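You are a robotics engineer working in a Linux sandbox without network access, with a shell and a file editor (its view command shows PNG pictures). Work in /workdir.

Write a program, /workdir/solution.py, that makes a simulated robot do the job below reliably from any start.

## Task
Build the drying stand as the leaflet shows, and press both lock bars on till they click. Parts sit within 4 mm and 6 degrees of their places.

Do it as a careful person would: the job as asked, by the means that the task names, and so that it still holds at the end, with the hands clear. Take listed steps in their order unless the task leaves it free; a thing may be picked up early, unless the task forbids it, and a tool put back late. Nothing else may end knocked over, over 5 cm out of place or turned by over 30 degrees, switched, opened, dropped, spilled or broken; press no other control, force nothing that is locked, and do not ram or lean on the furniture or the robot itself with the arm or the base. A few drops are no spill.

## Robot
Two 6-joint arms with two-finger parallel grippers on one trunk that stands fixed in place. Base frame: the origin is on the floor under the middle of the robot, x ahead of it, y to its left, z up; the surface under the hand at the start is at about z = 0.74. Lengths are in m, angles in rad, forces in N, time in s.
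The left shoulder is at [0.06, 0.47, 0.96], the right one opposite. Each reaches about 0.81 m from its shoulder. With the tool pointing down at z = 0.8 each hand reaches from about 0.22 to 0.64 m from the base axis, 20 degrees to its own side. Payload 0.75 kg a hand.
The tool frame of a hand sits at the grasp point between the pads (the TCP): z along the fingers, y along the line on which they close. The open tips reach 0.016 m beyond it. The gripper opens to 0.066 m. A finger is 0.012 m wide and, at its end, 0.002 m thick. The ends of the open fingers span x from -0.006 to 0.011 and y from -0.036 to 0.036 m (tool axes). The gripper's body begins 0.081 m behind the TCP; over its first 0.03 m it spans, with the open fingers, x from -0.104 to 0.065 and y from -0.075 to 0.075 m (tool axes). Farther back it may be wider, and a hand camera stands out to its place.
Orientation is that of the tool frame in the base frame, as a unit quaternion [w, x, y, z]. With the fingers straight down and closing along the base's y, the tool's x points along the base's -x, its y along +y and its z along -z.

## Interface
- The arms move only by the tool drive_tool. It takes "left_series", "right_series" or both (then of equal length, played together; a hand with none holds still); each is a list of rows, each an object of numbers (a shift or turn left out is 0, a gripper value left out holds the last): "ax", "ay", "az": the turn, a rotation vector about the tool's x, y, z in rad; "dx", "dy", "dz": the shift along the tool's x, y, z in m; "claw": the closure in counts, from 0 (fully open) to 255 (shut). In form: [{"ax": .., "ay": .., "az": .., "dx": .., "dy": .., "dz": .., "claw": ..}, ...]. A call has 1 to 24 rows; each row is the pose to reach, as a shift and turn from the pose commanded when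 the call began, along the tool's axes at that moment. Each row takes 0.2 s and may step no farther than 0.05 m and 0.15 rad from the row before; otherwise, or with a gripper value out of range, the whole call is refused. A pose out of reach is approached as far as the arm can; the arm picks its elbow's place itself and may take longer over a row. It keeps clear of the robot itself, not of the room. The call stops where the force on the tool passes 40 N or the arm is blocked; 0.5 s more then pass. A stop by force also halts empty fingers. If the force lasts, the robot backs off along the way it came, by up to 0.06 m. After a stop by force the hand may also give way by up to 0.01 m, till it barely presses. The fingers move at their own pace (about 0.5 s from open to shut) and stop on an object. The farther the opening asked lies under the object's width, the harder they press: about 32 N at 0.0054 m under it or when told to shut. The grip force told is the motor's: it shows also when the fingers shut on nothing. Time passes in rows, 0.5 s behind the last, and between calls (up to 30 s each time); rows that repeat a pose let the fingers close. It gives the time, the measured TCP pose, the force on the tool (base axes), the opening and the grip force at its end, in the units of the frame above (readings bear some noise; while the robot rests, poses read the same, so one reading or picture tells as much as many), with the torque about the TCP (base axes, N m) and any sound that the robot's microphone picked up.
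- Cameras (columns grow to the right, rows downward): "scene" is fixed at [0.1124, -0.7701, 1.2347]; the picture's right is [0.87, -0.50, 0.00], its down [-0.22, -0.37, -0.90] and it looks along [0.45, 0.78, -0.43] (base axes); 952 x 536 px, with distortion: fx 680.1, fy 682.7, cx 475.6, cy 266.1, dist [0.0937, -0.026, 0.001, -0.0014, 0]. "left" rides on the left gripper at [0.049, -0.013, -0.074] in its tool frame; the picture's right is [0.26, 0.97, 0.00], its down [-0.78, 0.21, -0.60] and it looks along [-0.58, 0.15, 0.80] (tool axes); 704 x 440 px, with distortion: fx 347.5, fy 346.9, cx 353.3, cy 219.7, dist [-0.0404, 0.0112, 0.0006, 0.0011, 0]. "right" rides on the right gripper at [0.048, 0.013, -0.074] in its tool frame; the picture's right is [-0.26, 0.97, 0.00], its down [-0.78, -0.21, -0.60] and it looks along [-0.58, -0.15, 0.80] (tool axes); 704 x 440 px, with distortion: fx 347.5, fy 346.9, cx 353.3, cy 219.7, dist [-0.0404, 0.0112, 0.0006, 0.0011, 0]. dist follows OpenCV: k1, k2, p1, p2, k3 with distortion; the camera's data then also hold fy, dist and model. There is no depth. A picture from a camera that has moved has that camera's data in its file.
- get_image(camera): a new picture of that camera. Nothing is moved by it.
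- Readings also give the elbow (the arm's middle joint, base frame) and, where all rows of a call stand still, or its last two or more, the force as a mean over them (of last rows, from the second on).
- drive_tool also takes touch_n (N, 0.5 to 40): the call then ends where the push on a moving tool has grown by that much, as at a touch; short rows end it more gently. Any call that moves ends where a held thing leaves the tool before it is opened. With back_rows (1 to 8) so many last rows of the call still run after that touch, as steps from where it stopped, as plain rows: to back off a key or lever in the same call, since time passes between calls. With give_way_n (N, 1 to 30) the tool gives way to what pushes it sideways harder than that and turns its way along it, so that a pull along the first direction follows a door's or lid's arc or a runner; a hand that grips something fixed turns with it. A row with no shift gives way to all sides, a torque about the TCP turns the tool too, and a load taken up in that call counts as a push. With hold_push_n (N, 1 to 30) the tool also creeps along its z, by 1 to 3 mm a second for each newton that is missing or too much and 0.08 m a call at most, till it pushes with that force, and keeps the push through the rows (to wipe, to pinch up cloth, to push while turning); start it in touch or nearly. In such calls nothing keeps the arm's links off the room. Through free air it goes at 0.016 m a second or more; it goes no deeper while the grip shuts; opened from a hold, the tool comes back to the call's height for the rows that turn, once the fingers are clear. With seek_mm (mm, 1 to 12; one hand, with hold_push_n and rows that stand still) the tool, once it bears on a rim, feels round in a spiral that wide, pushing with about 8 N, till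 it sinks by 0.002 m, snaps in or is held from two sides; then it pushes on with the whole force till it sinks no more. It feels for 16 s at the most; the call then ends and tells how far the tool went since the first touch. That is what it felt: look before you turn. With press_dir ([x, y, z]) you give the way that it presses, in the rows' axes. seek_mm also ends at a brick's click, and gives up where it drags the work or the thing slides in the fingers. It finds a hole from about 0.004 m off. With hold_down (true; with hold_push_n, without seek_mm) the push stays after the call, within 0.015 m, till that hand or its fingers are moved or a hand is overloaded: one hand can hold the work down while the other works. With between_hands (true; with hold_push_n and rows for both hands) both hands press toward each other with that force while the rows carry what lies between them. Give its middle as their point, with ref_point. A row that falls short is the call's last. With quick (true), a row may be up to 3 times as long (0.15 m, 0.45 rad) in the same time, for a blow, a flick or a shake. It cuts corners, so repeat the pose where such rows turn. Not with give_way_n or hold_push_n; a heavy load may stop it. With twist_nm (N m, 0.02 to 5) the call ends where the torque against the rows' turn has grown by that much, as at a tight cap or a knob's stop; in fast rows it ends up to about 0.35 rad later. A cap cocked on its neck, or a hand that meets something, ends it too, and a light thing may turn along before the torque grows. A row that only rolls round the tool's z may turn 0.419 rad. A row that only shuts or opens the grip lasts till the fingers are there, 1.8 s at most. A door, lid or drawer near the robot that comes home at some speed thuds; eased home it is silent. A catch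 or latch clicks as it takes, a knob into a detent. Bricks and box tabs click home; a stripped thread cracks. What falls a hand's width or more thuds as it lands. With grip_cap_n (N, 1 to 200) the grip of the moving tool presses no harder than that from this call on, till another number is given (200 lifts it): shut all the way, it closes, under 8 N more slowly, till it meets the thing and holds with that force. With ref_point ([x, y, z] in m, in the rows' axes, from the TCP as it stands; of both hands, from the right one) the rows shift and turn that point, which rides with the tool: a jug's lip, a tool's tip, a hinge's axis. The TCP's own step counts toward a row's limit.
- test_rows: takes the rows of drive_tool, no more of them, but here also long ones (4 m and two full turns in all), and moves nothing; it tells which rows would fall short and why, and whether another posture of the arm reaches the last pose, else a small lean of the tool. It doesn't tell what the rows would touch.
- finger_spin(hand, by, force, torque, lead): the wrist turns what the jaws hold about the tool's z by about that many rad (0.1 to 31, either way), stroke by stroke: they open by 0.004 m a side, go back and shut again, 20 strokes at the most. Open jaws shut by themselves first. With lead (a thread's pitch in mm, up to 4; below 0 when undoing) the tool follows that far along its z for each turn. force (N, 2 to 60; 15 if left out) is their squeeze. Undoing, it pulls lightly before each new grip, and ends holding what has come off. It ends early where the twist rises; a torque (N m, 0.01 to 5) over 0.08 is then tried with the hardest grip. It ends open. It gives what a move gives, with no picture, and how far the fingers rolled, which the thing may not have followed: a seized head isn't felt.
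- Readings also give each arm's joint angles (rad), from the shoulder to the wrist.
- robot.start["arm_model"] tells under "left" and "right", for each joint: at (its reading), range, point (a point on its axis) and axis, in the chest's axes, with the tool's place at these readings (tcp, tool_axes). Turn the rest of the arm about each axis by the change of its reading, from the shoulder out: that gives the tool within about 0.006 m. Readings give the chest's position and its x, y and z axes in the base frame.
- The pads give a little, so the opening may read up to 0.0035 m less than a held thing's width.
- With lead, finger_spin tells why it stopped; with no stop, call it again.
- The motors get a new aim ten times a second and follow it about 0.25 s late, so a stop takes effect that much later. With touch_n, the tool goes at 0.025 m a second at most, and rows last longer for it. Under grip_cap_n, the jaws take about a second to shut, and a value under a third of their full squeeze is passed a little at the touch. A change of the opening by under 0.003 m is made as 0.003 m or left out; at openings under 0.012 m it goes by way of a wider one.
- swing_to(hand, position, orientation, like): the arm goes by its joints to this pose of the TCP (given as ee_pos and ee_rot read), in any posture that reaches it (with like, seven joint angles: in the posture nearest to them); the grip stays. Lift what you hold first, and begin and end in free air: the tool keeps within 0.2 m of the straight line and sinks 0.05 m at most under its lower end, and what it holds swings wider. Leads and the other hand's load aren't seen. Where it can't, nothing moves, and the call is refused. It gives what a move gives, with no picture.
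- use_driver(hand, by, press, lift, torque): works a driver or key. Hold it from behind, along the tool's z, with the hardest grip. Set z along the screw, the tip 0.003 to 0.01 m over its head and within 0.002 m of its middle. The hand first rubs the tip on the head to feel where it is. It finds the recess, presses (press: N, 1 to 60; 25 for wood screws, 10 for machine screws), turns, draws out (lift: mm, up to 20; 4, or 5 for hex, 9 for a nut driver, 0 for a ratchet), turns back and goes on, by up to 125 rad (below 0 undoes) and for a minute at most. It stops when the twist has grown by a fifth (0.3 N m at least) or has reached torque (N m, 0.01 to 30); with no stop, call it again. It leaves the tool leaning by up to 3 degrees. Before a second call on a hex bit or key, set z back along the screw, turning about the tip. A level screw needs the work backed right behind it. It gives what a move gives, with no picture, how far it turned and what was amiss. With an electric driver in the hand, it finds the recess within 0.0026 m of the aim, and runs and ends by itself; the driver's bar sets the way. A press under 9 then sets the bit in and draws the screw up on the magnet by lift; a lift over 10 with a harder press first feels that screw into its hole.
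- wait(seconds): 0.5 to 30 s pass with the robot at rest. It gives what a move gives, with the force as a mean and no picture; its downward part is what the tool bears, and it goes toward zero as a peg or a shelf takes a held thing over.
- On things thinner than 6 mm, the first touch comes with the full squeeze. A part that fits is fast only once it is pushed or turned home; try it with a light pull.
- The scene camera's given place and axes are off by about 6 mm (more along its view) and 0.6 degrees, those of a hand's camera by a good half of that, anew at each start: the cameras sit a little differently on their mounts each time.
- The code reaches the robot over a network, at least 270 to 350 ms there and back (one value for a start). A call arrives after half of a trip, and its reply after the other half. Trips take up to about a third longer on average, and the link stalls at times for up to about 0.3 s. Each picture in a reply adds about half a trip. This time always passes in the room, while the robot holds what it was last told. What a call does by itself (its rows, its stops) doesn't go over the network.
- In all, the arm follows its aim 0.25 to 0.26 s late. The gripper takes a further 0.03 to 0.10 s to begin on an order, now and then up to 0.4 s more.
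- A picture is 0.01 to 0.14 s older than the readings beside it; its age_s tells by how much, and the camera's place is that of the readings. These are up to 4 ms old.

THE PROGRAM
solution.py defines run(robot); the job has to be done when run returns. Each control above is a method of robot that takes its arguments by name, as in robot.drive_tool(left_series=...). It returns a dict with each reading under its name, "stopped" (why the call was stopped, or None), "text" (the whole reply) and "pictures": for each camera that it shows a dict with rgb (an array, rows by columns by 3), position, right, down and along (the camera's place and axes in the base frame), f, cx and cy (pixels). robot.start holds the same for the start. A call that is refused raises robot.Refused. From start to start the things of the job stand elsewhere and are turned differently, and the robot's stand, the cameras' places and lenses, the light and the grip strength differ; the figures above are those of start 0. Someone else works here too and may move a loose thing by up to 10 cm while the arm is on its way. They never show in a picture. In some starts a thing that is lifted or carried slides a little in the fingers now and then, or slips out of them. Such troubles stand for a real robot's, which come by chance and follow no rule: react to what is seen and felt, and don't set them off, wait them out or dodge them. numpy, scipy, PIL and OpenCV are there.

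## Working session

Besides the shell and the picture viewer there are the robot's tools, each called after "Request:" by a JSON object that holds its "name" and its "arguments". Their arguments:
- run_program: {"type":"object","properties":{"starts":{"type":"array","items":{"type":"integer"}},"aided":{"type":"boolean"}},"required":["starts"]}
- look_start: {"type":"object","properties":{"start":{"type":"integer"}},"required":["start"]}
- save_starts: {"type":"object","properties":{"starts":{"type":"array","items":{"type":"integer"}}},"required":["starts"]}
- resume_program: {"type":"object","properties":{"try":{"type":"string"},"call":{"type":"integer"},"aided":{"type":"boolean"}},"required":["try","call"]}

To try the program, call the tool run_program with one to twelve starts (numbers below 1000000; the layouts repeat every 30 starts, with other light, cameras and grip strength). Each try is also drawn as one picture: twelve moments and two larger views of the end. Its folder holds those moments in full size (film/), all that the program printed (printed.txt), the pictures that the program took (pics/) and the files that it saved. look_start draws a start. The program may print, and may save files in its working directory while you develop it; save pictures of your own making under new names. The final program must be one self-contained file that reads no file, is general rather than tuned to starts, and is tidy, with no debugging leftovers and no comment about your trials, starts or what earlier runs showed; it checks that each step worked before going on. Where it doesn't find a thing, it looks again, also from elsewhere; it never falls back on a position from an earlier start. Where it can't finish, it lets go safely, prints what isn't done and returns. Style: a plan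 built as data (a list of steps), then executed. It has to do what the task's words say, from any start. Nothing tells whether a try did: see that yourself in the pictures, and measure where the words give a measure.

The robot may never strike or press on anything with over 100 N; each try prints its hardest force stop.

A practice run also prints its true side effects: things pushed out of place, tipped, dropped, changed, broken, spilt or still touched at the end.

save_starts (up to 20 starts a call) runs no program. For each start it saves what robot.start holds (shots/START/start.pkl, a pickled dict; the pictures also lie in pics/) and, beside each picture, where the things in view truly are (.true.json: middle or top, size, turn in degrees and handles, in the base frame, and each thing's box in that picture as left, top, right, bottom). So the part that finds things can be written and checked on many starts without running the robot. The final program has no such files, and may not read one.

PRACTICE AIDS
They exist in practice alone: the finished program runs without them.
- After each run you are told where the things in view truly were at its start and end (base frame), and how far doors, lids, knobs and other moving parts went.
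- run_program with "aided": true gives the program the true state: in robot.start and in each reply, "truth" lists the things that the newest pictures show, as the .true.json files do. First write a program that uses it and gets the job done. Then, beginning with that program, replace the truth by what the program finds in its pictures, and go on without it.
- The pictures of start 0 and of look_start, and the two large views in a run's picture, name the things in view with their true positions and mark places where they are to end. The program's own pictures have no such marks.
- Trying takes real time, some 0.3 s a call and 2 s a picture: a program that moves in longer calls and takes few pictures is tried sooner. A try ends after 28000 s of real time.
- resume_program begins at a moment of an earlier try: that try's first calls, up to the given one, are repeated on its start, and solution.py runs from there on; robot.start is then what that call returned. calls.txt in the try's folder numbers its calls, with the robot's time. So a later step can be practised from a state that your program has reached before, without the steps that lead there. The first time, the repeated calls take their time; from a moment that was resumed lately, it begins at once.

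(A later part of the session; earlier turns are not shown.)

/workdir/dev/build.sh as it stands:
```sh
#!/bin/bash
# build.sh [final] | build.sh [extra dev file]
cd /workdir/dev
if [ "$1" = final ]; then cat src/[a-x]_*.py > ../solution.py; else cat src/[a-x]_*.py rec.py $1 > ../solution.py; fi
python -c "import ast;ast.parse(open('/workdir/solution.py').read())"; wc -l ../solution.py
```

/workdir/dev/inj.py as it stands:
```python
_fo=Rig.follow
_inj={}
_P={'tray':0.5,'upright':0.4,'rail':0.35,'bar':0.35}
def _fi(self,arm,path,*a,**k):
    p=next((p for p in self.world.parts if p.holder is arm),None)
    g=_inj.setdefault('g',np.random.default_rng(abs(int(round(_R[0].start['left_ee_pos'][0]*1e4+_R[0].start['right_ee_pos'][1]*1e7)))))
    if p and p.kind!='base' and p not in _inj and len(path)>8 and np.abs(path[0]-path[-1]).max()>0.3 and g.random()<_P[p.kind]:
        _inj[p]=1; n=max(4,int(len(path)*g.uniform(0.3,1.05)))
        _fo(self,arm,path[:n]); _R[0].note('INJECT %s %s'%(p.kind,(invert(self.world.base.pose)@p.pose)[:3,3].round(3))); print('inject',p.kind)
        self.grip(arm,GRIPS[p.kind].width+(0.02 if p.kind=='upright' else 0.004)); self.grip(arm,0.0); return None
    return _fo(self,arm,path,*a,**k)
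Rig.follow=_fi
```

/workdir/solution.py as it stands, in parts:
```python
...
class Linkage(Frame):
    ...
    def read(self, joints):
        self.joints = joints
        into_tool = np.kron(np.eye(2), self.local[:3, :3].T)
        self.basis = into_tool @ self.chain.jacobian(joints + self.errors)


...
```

```bash
cd /workdir/dev && cat src/b_shapes.py src/e_kin.py
```

```text
# --------------------------------------------------------------------------
# The parts' shapes
# --------------------------------------------------------------------------

BOARD = np.array([390, 560, 6]) * MM
BASE = np.array([240, 132, 24]) * MM
TRAY = np.array([160, 110, 14]) * MM
HANDLE = np.array([40, 10, 28]) * MM
BAR = np.array([16, 130, 14]) * MM
SLOT_X = 100 * MM
SLOT_DEPTH = 18 * MM
RECESS_DEPTH = 5 * MM
UPRIGHT_THICK = 12 * MM
STEM_WIDTH = 44 * MM
UPRIGHT_TOP = 158 * MM
PEG_HEIGHT = 7 * MM
PEG_Y = 32 * MM
NOTCH_Z = 144 * MM
NOTCH_Y = np.array([-48, -16, 16, 48]) * MM
RAIL_RADIUS = 5 * MM
KNOB_RADIUS = 8 * MM
SAMPLE_STEP = 1.5 * MM
PROBE_STEP = 12 * MM


def rectangle(length, width, radius=0.0):
    """Counter-clockwise outline, with rounded corners if a radius is given."""
    points = []
    for quarter, signs in enumerate([(1, 1), (-1, 1), (-1, -1), (1, -1)]):
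        centre = np.multiply(signs, [length / 2 - radius, width / 2 - radius])
        for angle in (quarter + np.linspace(0, 1, 4 if radius else 1)) * np.pi / 2:
            points.append(centre + radius * np.array([np.cos(angle), np.sin(angle)]))
    return np.array(points)


def lift(outline, height):
    return np.c_[outline, np.full(len(outline), height)]


def along(start, end, spacing=SAMPLE_STEP):
    count = max(1, round(np.linalg.norm(end - start) / spacing))
    return start + np.outer((np.arange(count) + 0.5) / count, end - start)


def thinning_rank(count):
    """Numbers in [0, 1) such that those below any bound lie evenly spread."""
    return np.arange(count) * 0.6180339887 % 1


class Shape:
    """Edge samples, rods and convex solids of a rigid thing, in its own axes.

    An edge sample holds its point, its tangent, the normals of the two faces
    that meet there and a vector across each of these faces.
    """

    def __init__(self, colour=None, margin=0.0):
        self.colour = colour
        self.margin = margin
        self.edges = np.zeros((0, 6, 3))
        self.is_rim = np.zeros(0, bool)
        self.rods, self.solids = [], []
        self.planes = np.zeros((0, 12, 4))
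        self.vertices = np.zeros((0, 3))
        self.probes = np.zeros((0, 3))
        self.middle, self.half, self.radius = np.zeros(3), np.zeros(3), 0.0

    def edge(self, start, end, normals, across, rim=False):
        rest = [unit(end - start), *normals, *across]
        samples = np.array([[point, *rest] for point in along(start, end)])
        self.edges = np.concatenate([self.edges, samples])
        self.is_rim = np.r_[self.is_rim, np.full(len(samples), rim)]

    def solid(self, points):
        self.solids.append(points)
        hull = ConvexHull(points)
        planes = hull.equations.round(6)
        self.planes = np.concatenate([self.planes, [np.resize(np.unique(planes, axis=0), (12, 4))]])
        self.vertices = np.concatenate([self.vertices, points])
        self.middle = (self.vertices.min(0) + self.vertices.max(0)) / 2
        self.half = self.vertices.max(0) - self.middle
        self.radius = np.linalg.norm(self.vertices - self.middle, axis=1).max()
        probes = [self.probes, points]
        for face, neighbours in enumerate(hull.neighbors):
            for corner, other in enumerate(neighbours):
                if face < other and (planes[face] != planes[other]).any():
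                    start, end = points[np.delete(hull.simplices[face], corner)]
                    count = int(min(np.linalg.norm(end - start) / PROBE_STEP, 12))
                    probes.append(np.linspace(start, end, count + 2)[1:-1])
        self.probes = np.concatenate(probes)
        return self

    def box(self, xs, ys, zs, frame=IDENTITY):
        """A solid between bounds given in mm."""
        return self.solid(apply(frame, np.array(list(itertools.product(xs, ys, zs))) * MM))

    def distance(self, points):
        """A lower bound of the points' distances to the solids; negative within."""
        return (self.planes[..., :3] @ points.T + self.planes[..., 3:]).max(1).min(0)

    def beside(self, points, distance):
        """Which points lie within a distance of the box around the shape."""
        within = np.abs(points - self.middle) < self.half + distance
        return within[..., 0] & within[..., 1] & within[..., 2]

    def slab(self, outline, low, high, frame=IDENTITY):
        return self.solid(apply(frame, np.r_[lift(outline, low), lift(outline, high)]))

    def prism(self, outline, low, high, frame=IDENTITY):
        axis = frame[:3, 2]
        rise = axis * (high - low)
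        ring = apply(frame, lift(outline, low))
        for before, start, end in zip(np.roll(ring, 1, 0), ring, np.roll(ring, -1, 0)):
            out, out_before = unit(np.cross([end - start, start - before], axis))
            across = -out * min(30 * MM, np.ptp(ring @ out))
            self.edge(start, end, (-axis, out), (across, rise))
            self.edge(start + rise, end + rise, (axis, out), (across, -rise))
            if out @ out_before < 0.75:
                self.edge(start, start + rise, (out_before, out), (before - start, end - start))
        return self

    def block(self, size, radius=0.0, low=0.0):
        self.prism(rectangle(*size[:2], radius), low, size[2])
        return self.slab(rectangle(*size[:2], radius)[[0, 3, 4, 7, 8, 11, 12, 15] if radius else ...], low, size[2])

    def pocket(self, outline, height, depth):
        ring = lift(outline, height)
        for start, end in zip(ring, np.roll(ring, -1, 0)):
            out = unit(np.cross(end - start, UP))
            self.edge(start, end, (UP, -out), (out * 10 * MM, -UP * depth), rim=True)

    def rod(self, start, end, radius):
        """A cylinder along x."""
        self.rods.append((start, end, radius))
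        angles = np.arange(8) * np.pi / 4
        return self.slab(radius * np.c_[np.cos(angles), np.sin(angles)], start, end, turn("y", np.pi / 2))

    def outline(self, eye):
        """The edges that face an eye, as columns: point, tangent, vector across
        the face within, across the face beyond, difference of their normals,
        whether the shape ends there, and a rank for thinning."""
        point, tangent, normal_a, normal_b, across_a, across_b = self.edges.transpose(1, 0, 2)
        sees_a, sees_b = dot(normal_a, eye - point) > 0, dot(normal_b, eye - point) > 0
        both = (sees_a & sees_b)[:, None]
        columns = [point, tangent, np.where(sees_a[:, None], across_a, across_b), across_b * both,
                   np.where(self.is_rim[:, None], normal_a, (normal_a - normal_b) * both),
                   ~both[:, 0] & ~self.is_rim, thinning_rank(len(point))]
        parts = [[column[sees_a | sees_b] for column in columns]]
        axis = np.array([1.0, 0.0, 0.0])
        radial = eye * [0, 1, 1]
        toward, side = unit(radial), unit(np.cross(axis, radial))
        for start, end, radius in self.rods:
            near = min(radius / (np.linalg.norm(radial) + 1e-9), 0.9)
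            lines = []
            for sign in (1, -1):
                out = radius * (near * toward + sign * np.sqrt(1 - near ** 2) * side)
                lines.append((along(axis * start, axis * end) + out, axis, -2 * out))
            if start * end > 0:
                tip = max(start, end, key=abs)
                bulge = -toward if (eye[0] - tip) * tip > 0 else toward
                for angle in np.linspace(-0.9, 0.9, 9):
                    out = np.cos(angle) * bulge + np.sin(angle) * side
                    rim = axis * tip + (radius - 1.0 * MM) * out
                    lines.append((rim[None], np.cross(axis, out), -axis * np.sign(tip) * (end - start)))
            for points, direction, across in lines:
                zero = np.zeros_like(points)
                parts.append([points, zero + direction, zero + across, zero, zero,
                              np.ones(len(points), bool), thinning_rank(len(points))])
        return [np.concatenate(column) for column in zip(*parts)]


def base_shape():
    shape = Shape("wood").block(BASE, 8 * MM)
    for side in (1, -1):
        shape.pocket(rectangle(13 * MM, 45 * MM) + [side * SLOT_X, 0], BASE[2], SLOT_DEPTH)
    return shape


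def tray_shape():
    shape = Shape("teal").block(TRAY, 8 * MM)
    return shape.slab(rectangle(*HANDLE[:2]), 0, HANDLE[2])


def upright_shape():
    half = [(22, 0), (22, 106), (65, 130), (65, 158)]
    for notch in (48, 16):
        half += [(notch + 8, 158), (notch + 5.5, 155), (notch + 5.5, 144),
                 (notch - 5.5, 144), (notch - 5.5, 155), (notch - 8, 158)]
    frame = turn("y", np.pi / 2) @ turn("z", np.pi / 2)
    faces = (-UPRIGHT_THICK / 2, UPRIGHT_THICK / 2, frame)

    def mirrored(points):
        return np.r_[points, np.multiply(points, [-1, 1])[::-1]] * MM

    shape = Shape("white").prism(mirrored(half), *faces)
    shape.slab(mirrored(half[:2]), *faces).slab(mirrored(half[1:3] + [(65, 144)]), *faces)
    for middle, width in [(0, 21), (32, 21), (-32, 21), (59.25, 11.5), (-59.25, 11.5)]:
        shape.slab((rectangle(width, 14) + [middle, 150]) * MM, *faces)
    return shape


def rail_shape():
    shape = Shape("wood").rod(-110 * MM, 110 * MM, RAIL_RADIUS)
    return shape.rod(110 * MM, 122 * MM, KNOB_RADIUS).rod(-122 * MM, -110 * MM, KNOB_RADIUS)


def board_shape():
    faces = (rectangle(*BOARD[:2]), -BOARD[2], 0.0)
    return Shape("grey").prism(*faces).slab(*faces)


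def cradles_shape():
    """The two rows of blocks on the board that the rails come in."""
    return Shape(margin=4 * MM).box((-94, -82), (143, 273), (0, 12)).box((42, 54), (143, 273), (0, 12))


def finger_shape(side):
    """One finger in the tool's axes, as it stands with the gripper shut."""
    flip = np.array([1, side, 1]) * MM
    tip_front, tip_back, tip_outer = np.array([(7.5, 0.8, 16), (-2.5, 0.8, 16), (7.5, 1.1, 16)]) * flip
    back, outer = np.array([(-20, 5.07, -40), (19.3, 24.5, -40)]) * flip
    shape = Shape("dark", margin=1.5 * MM)
    pad, ahead, wide = np.array([0.0, -side, 0.0]), np.array([1.0, 0.0, 0.0]), 10 * MM
    shape.edge(tip_front, tip_back, (pad, UP), (-UP * wide, -pad * wide))
    shape.edge(tip_back, 0.3 * tip_back + 0.7 * back, (pad, -ahead), (ahead * wide, -pad * wide))
    shape.edge(tip_outer, 0.4 * tip_outer + 0.6 * outer, (ahead, UP), (pad * wide, -ahead * wide))
    shape.solid(np.array([(7.5, 0.8, 16), (-2.5, 0.8, 16), (7.5, 2, 16), (-2.5, 2, 16),
                          (20, 2, -43), (-21, 5, -43), (20, 25, -43), (-21, 25, -43)]) * flip)
    knuckle = [(20, -43), (28, -49), (32, -56), (31, -63), (20, -82), (-20, -82), (-21, -43)]
    return shape.solid(np.array([(x, y, z) for x, z in knuckle for y in (3, 25)]) * flip)


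def hand_shape(mount):
    """The gripper's body, with its camera and the bracket on its back, in the tool's axes."""
    shape = Shape(margin=4 * MM).box((-35, 40), (-71, 71), (-105, -79)).box((-35, 35), (-35, 35), (-225, -105))
    shape.box((-13, 13), (-13, 13), (-20, 0), mount)
    return shape.box((-22, 55), (-22, 22), (-30, 1), shift(-82.5 * MM, 0, -104.5 * MM) @ turn("y", 25 * DEG))


def link_shapes():
    return [Shape(margin=8 * MM).box(xs, (-35, 35), (-30, 320)) for xs in [(-70, 30), (-28, 28)]]


def trunk_shape():
    shape = Shape(margin=5 * MM).box((-300, 185), (-600, 600), (0, 835))
    return shape.box((0, 125), (405, 535), (835, 1000)).box((0, 125), (-535, -405), (835, 1000))


def surroundings_shape():
    """The table, and the room left to the leaflet behind the board and to what lies beside it."""
    shape = Shape().box((-300, 700), (-900, 900), (-200, -6))
    shape.box((-150, 400), (360, 900), (-6, 62)).box((-150, 400), (-900, -420), (-6, 60))
    leaflet = [(222, -6), (380, 275), (700, 275), (700, -6)]
    return shape.solid(np.array([(x, y, z) for x, z in leaflet for y in (-400, 400)]) * MM)


SHAPES = {"base": base_shape(), "tray": tray_shape(), "upright": upright_shape(), "rail": rail_shape(),
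          "bar": Shape("teal").block(BAR), "board": board_shape()}


class Body:
    """A shape at a given pose."""

    def __init__(self, shape, pose, kind=None):
        self.shape, self.pose, self.kind = shape, pose, kind
        self.astray = False


TRUNK = Body(trunk_shape(), IDENTITY)


# --------------------------------------------------------------------------
# The arms' geometry and reading errors
# --------------------------------------------------------------------------

UPPER_ARM, FOREARM, WRIST_TO_TCP = 0.30585, 0.3, 0.1997
ELBOW_CRANK = 0.19595
JOINT_LOW = np.array([-3.05, -1.81, 0.035, -3.05, -1.83, -2.96])
JOINT_HIGH = np.array([3.05, 1.22, 3.1, 3.05, 2.19, 2.96])
WIDEST_GAP = 66 * MM
TIP = shift(2.5 * MM, 0, 16 * MM)
DOWN = turn("y", np.pi)
WORK_MIDDLE = shift(0.4, 0, 0.9)


def camera_pose(position, right, along):
    pose = shift(*position)
    forward = unit(np.array(along, float))
    down = unit(np.cross(forward, right))
    pose[:3, :3] = np.c_[np.cross(down, forward), down, forward]
    return pose


def stretch(span):
    """The strain of having the wrist this far from the shoulder."""
    return np.interp(span, [0.52, 0.565, 0.592, 0.6], [0, 0.5, 3, 9], right=np.inf)


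class Chain:
    """Kinematics of one arm, elbow up and wrist bent forward; side is 1 on the right."""

    def __init__(self, side):
        self.side = side
        self.shoulder = np.array([0.06, -0.47 * side, 0.96])

    def links(self, joints):
        """Poses of the upper arm, the forearm, the wrist and the tool."""
        waist, shoulder, elbow, roll, bend, spin = np.moveaxis(joints, -1, 0)
        upper = shift(*self.shoulder) @ turn("z", self.side * waist) @ turn("y", shoulder + ELBOW_CRANK)
        fore = upper @ shift(z=UPPER_ARM) @ turn("y", elbow - ELBOW_CRANK)
        wrist = fore @ shift(z=FOREARM) @ turn("z", self.side * roll) @ turn("y", bend)
        return upper, fore, wrist, wrist @ shift(z=WRIST_TO_TCP) @ turn("z", self.side * spin)

    def tool(self, joints):
        return self.links(joints)[3]

    def axes(self, joints):
        upper, fore, wrist, tool = (link[:3] for link in self.links(joints))
        points = np.array([upper[:, 3]] * 2 + [fore[:, 3]] + [wrist[:, 3]] * 3 + [tool[:, 3]])
        return points, np.array([self.side * UP, upper[:, 1], upper[:, 1],
                                 self.side * fore[:, 2], wrist[:, 1], self.side * tool[:, 2]])

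    def jacobian(self, joints):
        """Motion of the TCP along the world's axes for each joint."""
        points, axes = self.axes(joints)
        return np.r_[np.cross(axes, points[6] - points[:6]).T, axes.T]

    def load(self, joints):
        """Torques of the arm's own weight."""
        points, axes = self.axes(joints)
        torques = np.zeros(6)
        for mass, link, share in [(1.6, 2, 0.65), (1.5, 3, 0.65), (1.4, 6, 0.4)]:
            centre = points[link - 1] + share * (points[link] - points[link - 1])
            torques[:link] += dot(np.cross(centre - points[:link], -9.81 * mass * UP), axes[:link])
        return torques

    def solve(self, poses):
        """Joint angles for tool poses, and their strain: infinite where out of reach."""
        x, y, z = np.moveaxis(poses[..., :3, 3] - WRIST_TO_TCP * poses[..., :3, 2] - self.shoulder, -1, 0)
        span, slope = np.sqrt(x * x + y * y + z * z), np.arctan2(np.hypot(x, y), z)
        inner, outer = (np.arccos(np.clip((near ** 2 + span ** 2 - far ** 2) / (2 * near * span), -1, 1))
                        for near, far in [(UPPER_ARM, FOREARM), (FOREARM, UPPER_ARM)])
        rest = turn("y", -slope - outer) @ turn("z", -np.arctan2(y, x)) @ poses
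        bend = np.arccos(np.clip(rest[..., 2, 2], -1, 1))
        joints = np.stack([self.side * np.arctan2(y, x), slope - inner - ELBOW_CRANK, inner + outer + ELBOW_CRANK,
                           self.side * np.arctan2(rest[..., 1, 2], rest[..., 0, 2]), bend,
                           self.side * np.arctan2(rest[..., 2, 1], -rest[..., 2, 0])], -1)
        room = np.minimum(joints - JOINT_LOW, JOINT_HIGH - joints).min(-1)
        strain = stretch(span) + np.interp(bend, [0.15, 0.35, 0.7], [3, 0.5, 0]) + np.interp(room, [0.05, 0.3], [3, 0])
        return joints, np.where((bend > 0.15) & (room > 0.05), strain, np.inf)


class Linkage(Frame):
    """The tool's frame in the arm's root; its unknowns are the joints' reading errors."""

    def __init__(self, belief, chain, root):
        super().__init__(belief, invert(root.nominal), np.eye(6) * 0.03 ** 2, root)
        self.chain = chain
        self.joints = np.zeros(6)
        self.cached = None, None

    @property
    def errors(self):
        return self.belief.mean[self.block]

    @property
    def local(self):
        joints = self.joints + self.errors
        if self.cached[0] != joints.tobytes():
            self.cached = joints.tobytes(), self.nominal @ self.chain.tool(joints)
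        return self.cached[1]

    def read(self, joints):
        self.joints = joints
        into_tool = np.kron(np.eye(2), self.local[:3, :3].T)
        self.basis = into_tool @ self.chain.jacobian(joints + self.errors)


class ArmModel:
    """Where an arm's links, fingers and camera truly are, given its readings."""

    WOBBLE = spread(0.7, 0.15)

    def __init__(self, belief, name):
        side = 1 if name == "right" else -1
        self.name, self.belief, self.chain = name, belief, Chain(side)
        self.root = Frame(belief, WORK_MIDDLE, spread(20, 1.7))
        self.linkage = Linkage(belief, self.chain, self.root)
        mount = camera_pose([0.0483, side * 0.013, -0.0738], [-side * 0.2564, 0.9666, 0], [-0.5762, -side * 0.153, 0.8028])
        self.flange = Frame(belief, IDENTITY, spread(1.0, 0.3), self.linkage)
        self.hand = Frame(belief, IDENTITY, self.WOBBLE, self.flange, hand_shape(mount))
        self.camera = Frame(belief, mount, spread(np.array([2.5, 2.5, 3.5]), 0.3), self.hand)
        self.fingers = [Frame(belief, IDENTITY, parent=self.hand, shape=finger_shape(sign)) for sign in (1, -1)]
        self.links = [Frame(belief, IDENTITY, parent=self.root, shape=shape) for shape in link_shapes()]
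        self.bodies = [*self.links, self.hand, *self.fingers]
        self.gap = WIDEST_GAP
        # Over the table, the errors of root and joints nearly cancel at the fingertips.
        self.linkage.read(self.chain.solve(shift(0.4, -0.15 * side, 0.87) @ DOWN)[0])
        belief.measure(self.hand.rows()[:3], np.zeros(3), np.full(3, (6 * MM) ** 2))

    @property
    def joints(self):
        return self.linkage.joints

    @property
    def shoulder(self):
        return apply(self.root.pose @ self.linkage.nominal, self.chain.shoulder)

    def set_joints(self, joints):
        """Takes a reading; what the error model leaves out fades with the way travelled."""
        kept = np.exp(-np.linalg.norm(joints - self.joints) / 1.0)
        block = self.hand.block
        self.belief.mean[block] *= kept
        self.belief.cov[block] *= kept
        self.belief.cov[:, block] *= kept
        self.hand.loosen((1 - kept ** 2) * self.WOBBLE)
        self.linkage.read(joints)
        for link, pose in zip(self.links, self.chain.links(joints + self.linkage.errors)):
            link.nominal = self.linkage.nominal @ pose

    def set_gap(self, gap):
        self.gap = gap
        for finger, sign in zip(self.fingers, (1, -1)):
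            finger.nominal = shift(y=sign * gap / 2)

    def solve(self, poses):
        """The readings at which the hand truly has these poses, and their strain."""
        tools = poses @ invert(self.flange.local @ self.hand.local)
        joints, strain = self.chain.solve(self.root.nominal @ invert(self.root.pose) @ tools)
        return joints - self.linkage.errors, strain

    def poses(self, joints, gap):
        """True poses of the arm's bodies at these readings."""
        root = self.root.pose @ self.linkage.nominal
        upper, fore, _, tool = (root @ link for link in self.chain.links(joints + self.linkage.errors))
        hand = tool @ (self.flange.local @ self.hand.local)
        return [upper, fore, hand, hand @ shift(y=gap / 2), hand @ shift(y=-gap / 2)]
```

```bash
cd /workdir/dev && ./build.sh final && python - <<'E'
import ast,re,collections
s=open('/workdir/solution.py').read(); t=ast.parse(s)
words=collections.Counter(re.findall(r'[A-Za-z_]\w*',s))
names=set()
for n in ast.walk(t):
    if isinstance(n,(ast.FunctionDef,ast.ClassDef)): names.add(n.name)
    if isinstance(n,ast.Name) and isinstance(n.ctx,ast.Store): names.add(n.id)
    if isinstance(n,ast.Attribute) and isinstance(n.ctx,ast.Store): names.add(n.attr)
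    if isinstance(n,ast.alias): names.add((n.asname or n.name).split('.')[0])
loads=collections.Counter()
for n in ast.walk(t):
    if isinstance(n,ast.Name) and isinstance(n.ctx,ast.Load): loads[n.id]+=1
    if isinstance(n,ast.Attribute) and isinstance(n.ctx,ast.Load): loads[n.attr]+=1
print('unused',[n for n in names if not loads[n] and not n.startswith('_')])
for f in ast.walk(t):
    if isinstance(f,ast.FunctionDef):
        L={n.id for n in ast.walk(f) if isinstance(n,ast.Name) and isinstance(n.ctx,ast.Load)}
        S={n.id for n in ast.walk(f) if isinstance(n,ast.Name) and isinstance(n.ctx,ast.Store)}|{a.arg for a in f.args.args}
        u=[x for x in S-L if x not in('_','self')]
        if u: print(f.name,u)
top=[n.name if hasattr(n,'name') else ast.unparse(n.targets[0]) for n in t.body if isinstance(n,(ast.FunctionDef,ast.ClassDef,ast.Assign))]
print([k for k,v in collections.Counter(top).items() if v>1])
ls=[len(l) for l in s.split('\n')]; print(sum(l>120 for l in ls),sum(l>130 for l in ls),max(ls))
E
python -m pyflakes ../solution.py; python -m pycodestyle --max-line-length=140 ../solution.py | head
```

```text
2567 ../solution.py
unused ['doubt', 'wrap']
[]
51 11 141
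python3.13: No module named pyflakes
python3.13: No module named pycodestyle
```

```bash
cd /workdir/dev && grep -n "\.force(\|heading(\|wrap(\|doubt(" src/* rec.py dry.py inj.py | cut -c1-140; awk 'length>120 {print FILENAME":"FNR":"$0}' src/*.py | sed 's/^src\///'
```

```text
src/a_geom.py:104:def heading(pose, axis=0):
src/a_geom.py:108:def wrap(angle):
src/c_filter.py:70:    def doubt(self, other=None):
src/h_rig.py:102:        stop = self.follow(arm, np.unwrap([arm.joints, *path], axis=0)[1:], gap, push)
src/j_hands.py:226:        base.lay(shift(*reached[:2, 3], self.world.board.pose[2, 3]) @ turn("z", heading(reached)), 10, 5)
rec.py:51:def _wrap(cls,name):
rec.py:61:    if hasattr(Job,_n): _wrap(Job,_n)
rec.py:86:        p=self.held(arm); _R[0].note('    glide err %s F %s gap %.1f %s'%(((arm.hand.pose-pose)[:3,3]*1e3).round(1),self.rig.force
a_geom.py:82:        return (rows[:, :3] @ np.transpose(points) + rows[:, 3:]).reshape(*pose.shape[:-2], 3, len(points)).swapaxes(-1, -2)
d_vision.py:26:        teal = step(((green - red) / (green + 15) - np.interp(green, [90, 170], [0.27, 0.14]).astype(np.float32)) / 0.025)
e_kin.py:118:        mount = camera_pose([0.0483, side * 0.013, -0.0738], [-side * 0.2564, 0.9666, 0], [-0.5762, -side * 0.153, 0.8028])
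f_world.py:75:        self.votes = cv2.GaussianBlur(np.minimum(votes, 1 - cv2.dilate(explained.astype(np.float32), np.ones((5, 5)))), (0, 0), 0.8)
f_world.py:100:    tries[:, :3] = rng.choice(seeds, 20000) - np.einsum("nij,nj->ni", poses(tries)[:, :3, :3], rng.choice(points, 20000))
f_world.py:135:            self.loosen(own_axes(self.pose, spread(millimetres * np.array([1, 1, rise]), angle * np.array([rise, rise, 1]))))
f_world.py:264:            for millimetres, angle, tipped, flanks in [(10, 5, False, 2), (30, 8, False, 3), (8, 6, thing.kind in SEATS, 3)]:
f_world.py:332:        found = np.concatenate([np.ones(20), *(sighting.found for sighting in sightings if sighting.thing is not self.board)])
f_world.py:384:        spots = cv2.morphologyEx((self.colour_map(picture, "board", grid) > 0.4).astype(np.uint8), cv2.MORPH_OPEN, np.ones((3, 3)))
f_world.py:428:        thing.unsettle(*((1.5, 1) if parent else (3, 2) if tipped else CANDIDATE_DOUBTS.get(thing.kind, (10, 5))), tipped)
f_world.py:432:        refuted = any(phantom.shape is thing.shape and phantom.shape.distance(apply(invert(phantom.pose), middle))[0] < 5 * MM
f_world.py:458:        """Looks for a lost part that lies on others or leans against them, by this picture and the ballots of earlier ones."""
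g_space.py:15:    near = np.flatnonzero(other.beside(apply(into, apply(poses, shape.middle[None])[:, 0]), shape.radius + slack + limit))
g_space.py:40:        movers = list(zip([body.shape for body in self.arm.bodies], self.arm.poses(np.atleast_2d(joints), self.gap)))[1:]
g_space.py:72:        ways = [np.array([start, *vias, goal]) for vias in itertools.product(exits(start, tools[0]), exits(goal, tools[1]))]
g_space.py:82:    cameras = products(shift(*target), turn("z", degrees(np.arange(0, 360, 20))), turn("y", np.pi / 2 + degrees(elevations)),
h_rig.py:77:            rows = [dict(zip(("dx", "dy", "dz", "ax", "ay", "az"), to_twist(into @ pose).tolist()), **claw) for pose in batch]
i_plan.py:28:        self.rolls = pivot @ shift(z=(width / 2 + 2) * MM * np.abs(np.sin(degrees(rolls)))) @ turn("x", degrees(rolls)) @ invert(pivot)
i_plan.py:98:    """The same by the arm's stretch and the trunk alone, by pose of the base and pose of the hand in the base's axes."""
i_plan.py:132:        hitches = products(shift(*self.coarse.reshape(-1, 3).T), turn("z", degrees(np.arange(0, 180, 15))), shift(-HITCH_X * MM))
i_plan.py:161:            columns.append((poses[free], TOW_COST + 0.3 * efforts + 0.02 * length, np.c_[ways, np.full(len(ways), length)]))
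i_plan.py:170:            poses, costs, origins = np.r_[poses, reached], np.r_[costs, costs[before] + extra], np.r_[origins, origins[before]]
i_plan.py:172:            kept = order[np.unique((slot_places(poses[order]) / (20 * MM)).round() @ 100.0 ** np.arange(4), return_index=True)[1]]
i_plan.py:175:        return poses, costs + np.interp(rooms, [6 * MM, 30 * MM], [2.5, 0]) + np.interp(overhangs, [0, 20 * MM, 40 * MM], [0, 1, 5]), origins
i_plan.py:210:        fingers = [Body(finger.shape, hand @ shift(y=sign * WIDEST_GAP / 2)) for finger, sign in zip(arm.fingers, (1, -1))]
i_plan.py:214:        costs = costs + 0.15 * np.linalg.norm(joints - arm.joints, axis=1) + 4 * np.linalg.norm(eyes - points.mean(0), axis=1)
i_plan.py:222:        views = [(costs[index] - 6 * (shown[index] & ~hidden(points, eyes[index], space.obstacles)).mean(), joints[index])
i_plan.py:246:            costs += np.interp(np.abs(apply(hands - miss, [(0, 0, 0), (0.02, 0, -0.05)])).max((-1, -2)), [10 * MM, 40 * MM], [1, 0])
i_plan.py:284:        return poses[chosen], (np.interp(rooms, np.array([6, 12, 30]) * MM, [2, 0.6, 0]) + 15 * (poses[:, 2, 3] - BOARD_Z))[chosen]
i_plan.py:315:        moves = self.transfers(parts, [(seats[[index]], 0.0, bodies) for index, bodies in zip(free * 2, [[]] * len(free) + rest)])
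i_plan.py:317:        return self.fill(parts, seats, free[choice]) if moves[choice].cost > RELAY_COST else moves[choice]._replace(seat=free[choice])
i_plan.py:328:                rest = planner.upright_moves([other for other in parts if other is not part], seats, {index: standing})[1]
i_plan.py:343:        stand = [Body(SHAPES["base"], base), *(Body(SHAPES[each], base @ seat) for each in earlier for seat in SEATS[each])]
i_plan.py:381:                 for arm in self.arms for cost, pinch in zip(reach(arm, path[:, None] @ pinches).max(0), pinches) if cost < np.inf]
i_plan.py:384:            if np.abs(np.diff(joints, axis=0)).max() < 1 and Space(move.arm, self.scenery(*fitted), grip.opening).allows(joints, 2 * MM):
i_plan.py:417:            hopes += np.interp(np.abs(places - places[index]).max(1), [25 * MM, 70 * MM], [0.3 * letdown, 0], left=np.inf)
j_hands.py:14:    return np.array([(x + i * half_x, y + j * half_y, 30 * MM) for i in np.linspace(-1, 1, 6) for j in np.linspace(-1, 1, 6)])
j_hands.py:89:        """Brings the best placed of these free hands' cameras over some points, for a view that is added to earlier ones."""
j_hands.py:90:        options = [(*self.planner.viewpoint(arm, points, distances, elevations, self.bodies(self.other(arm), PARKED), views, side), arm)
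j_hands.py:106:                world.detect(self.look(self.overlook(self.arms, points, [0.45, 0.52], [62, 74, 85], self.views["board"]))[0][0])
j_hands.py:113:                picture = self.look(self.overlook(self.arms, points, [0.28, 0.35, 0.42], [62, 74, 85], self.views[area]))[0][0]
j_hands.py:237:        costs = self.planner.approachable(arm, grip, shift(z=2 * MM) @ hands, costs, self.planner.scenery(), leeway=3 * MM)
j_hands.py:350:        self.approach(arm, base, shift(-(into @ move.part.pose)[0, 3], 0, 1 * MM) @ into @ arm.hand.pose, 1 * MM, stride=2 * MM)
k_job.py:98:        if loose[0].parent and any(self.occupants(each) for each in {"upright": ["rail"], "rail": ["bar"]}.get(kind, [])):
k_job.py:129:        move = cheapest([self.planner.direct([part], self.world.base.pose @ SEATS[part.kind], index) for index, part in seated.items()])
k_job.py:143:        move = self.hold_in_place({index: bar for index, bar in self.occupants("bar").items() if index not in self.locked})
k_job.py:184:    *(Step(f"learn the {name} arm's errors", Job.is_calibrated, Job.calibrate, (name,), 20, AID) for name in ("right", "left")),
k_job.py:188:    Step("bring the base within reach of both hands", Job.is_arranged, Job.arrange, ("upright", "rail", "bar"), 10, AID),
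k_job.py:189:    *(Step(f"stand upright {count} in its slot", Job.has_fitted, Job.fit, ("upright", count), 14, VITAL) for count in (1, 2)),
k_job.py:191:    *(Step(f"lay rail {count} into its notches", Job.has_fitted, Job.fit, ("rail", count), 14, VITAL) for count in (1, 2, 3, 4)),
k_job.py:193:    *(Step(f"set lock bar {count} on its pegs", Job.has_fitted, Job.fit, ("bar", count), 14, VITAL) for count in (1, 2)),
```

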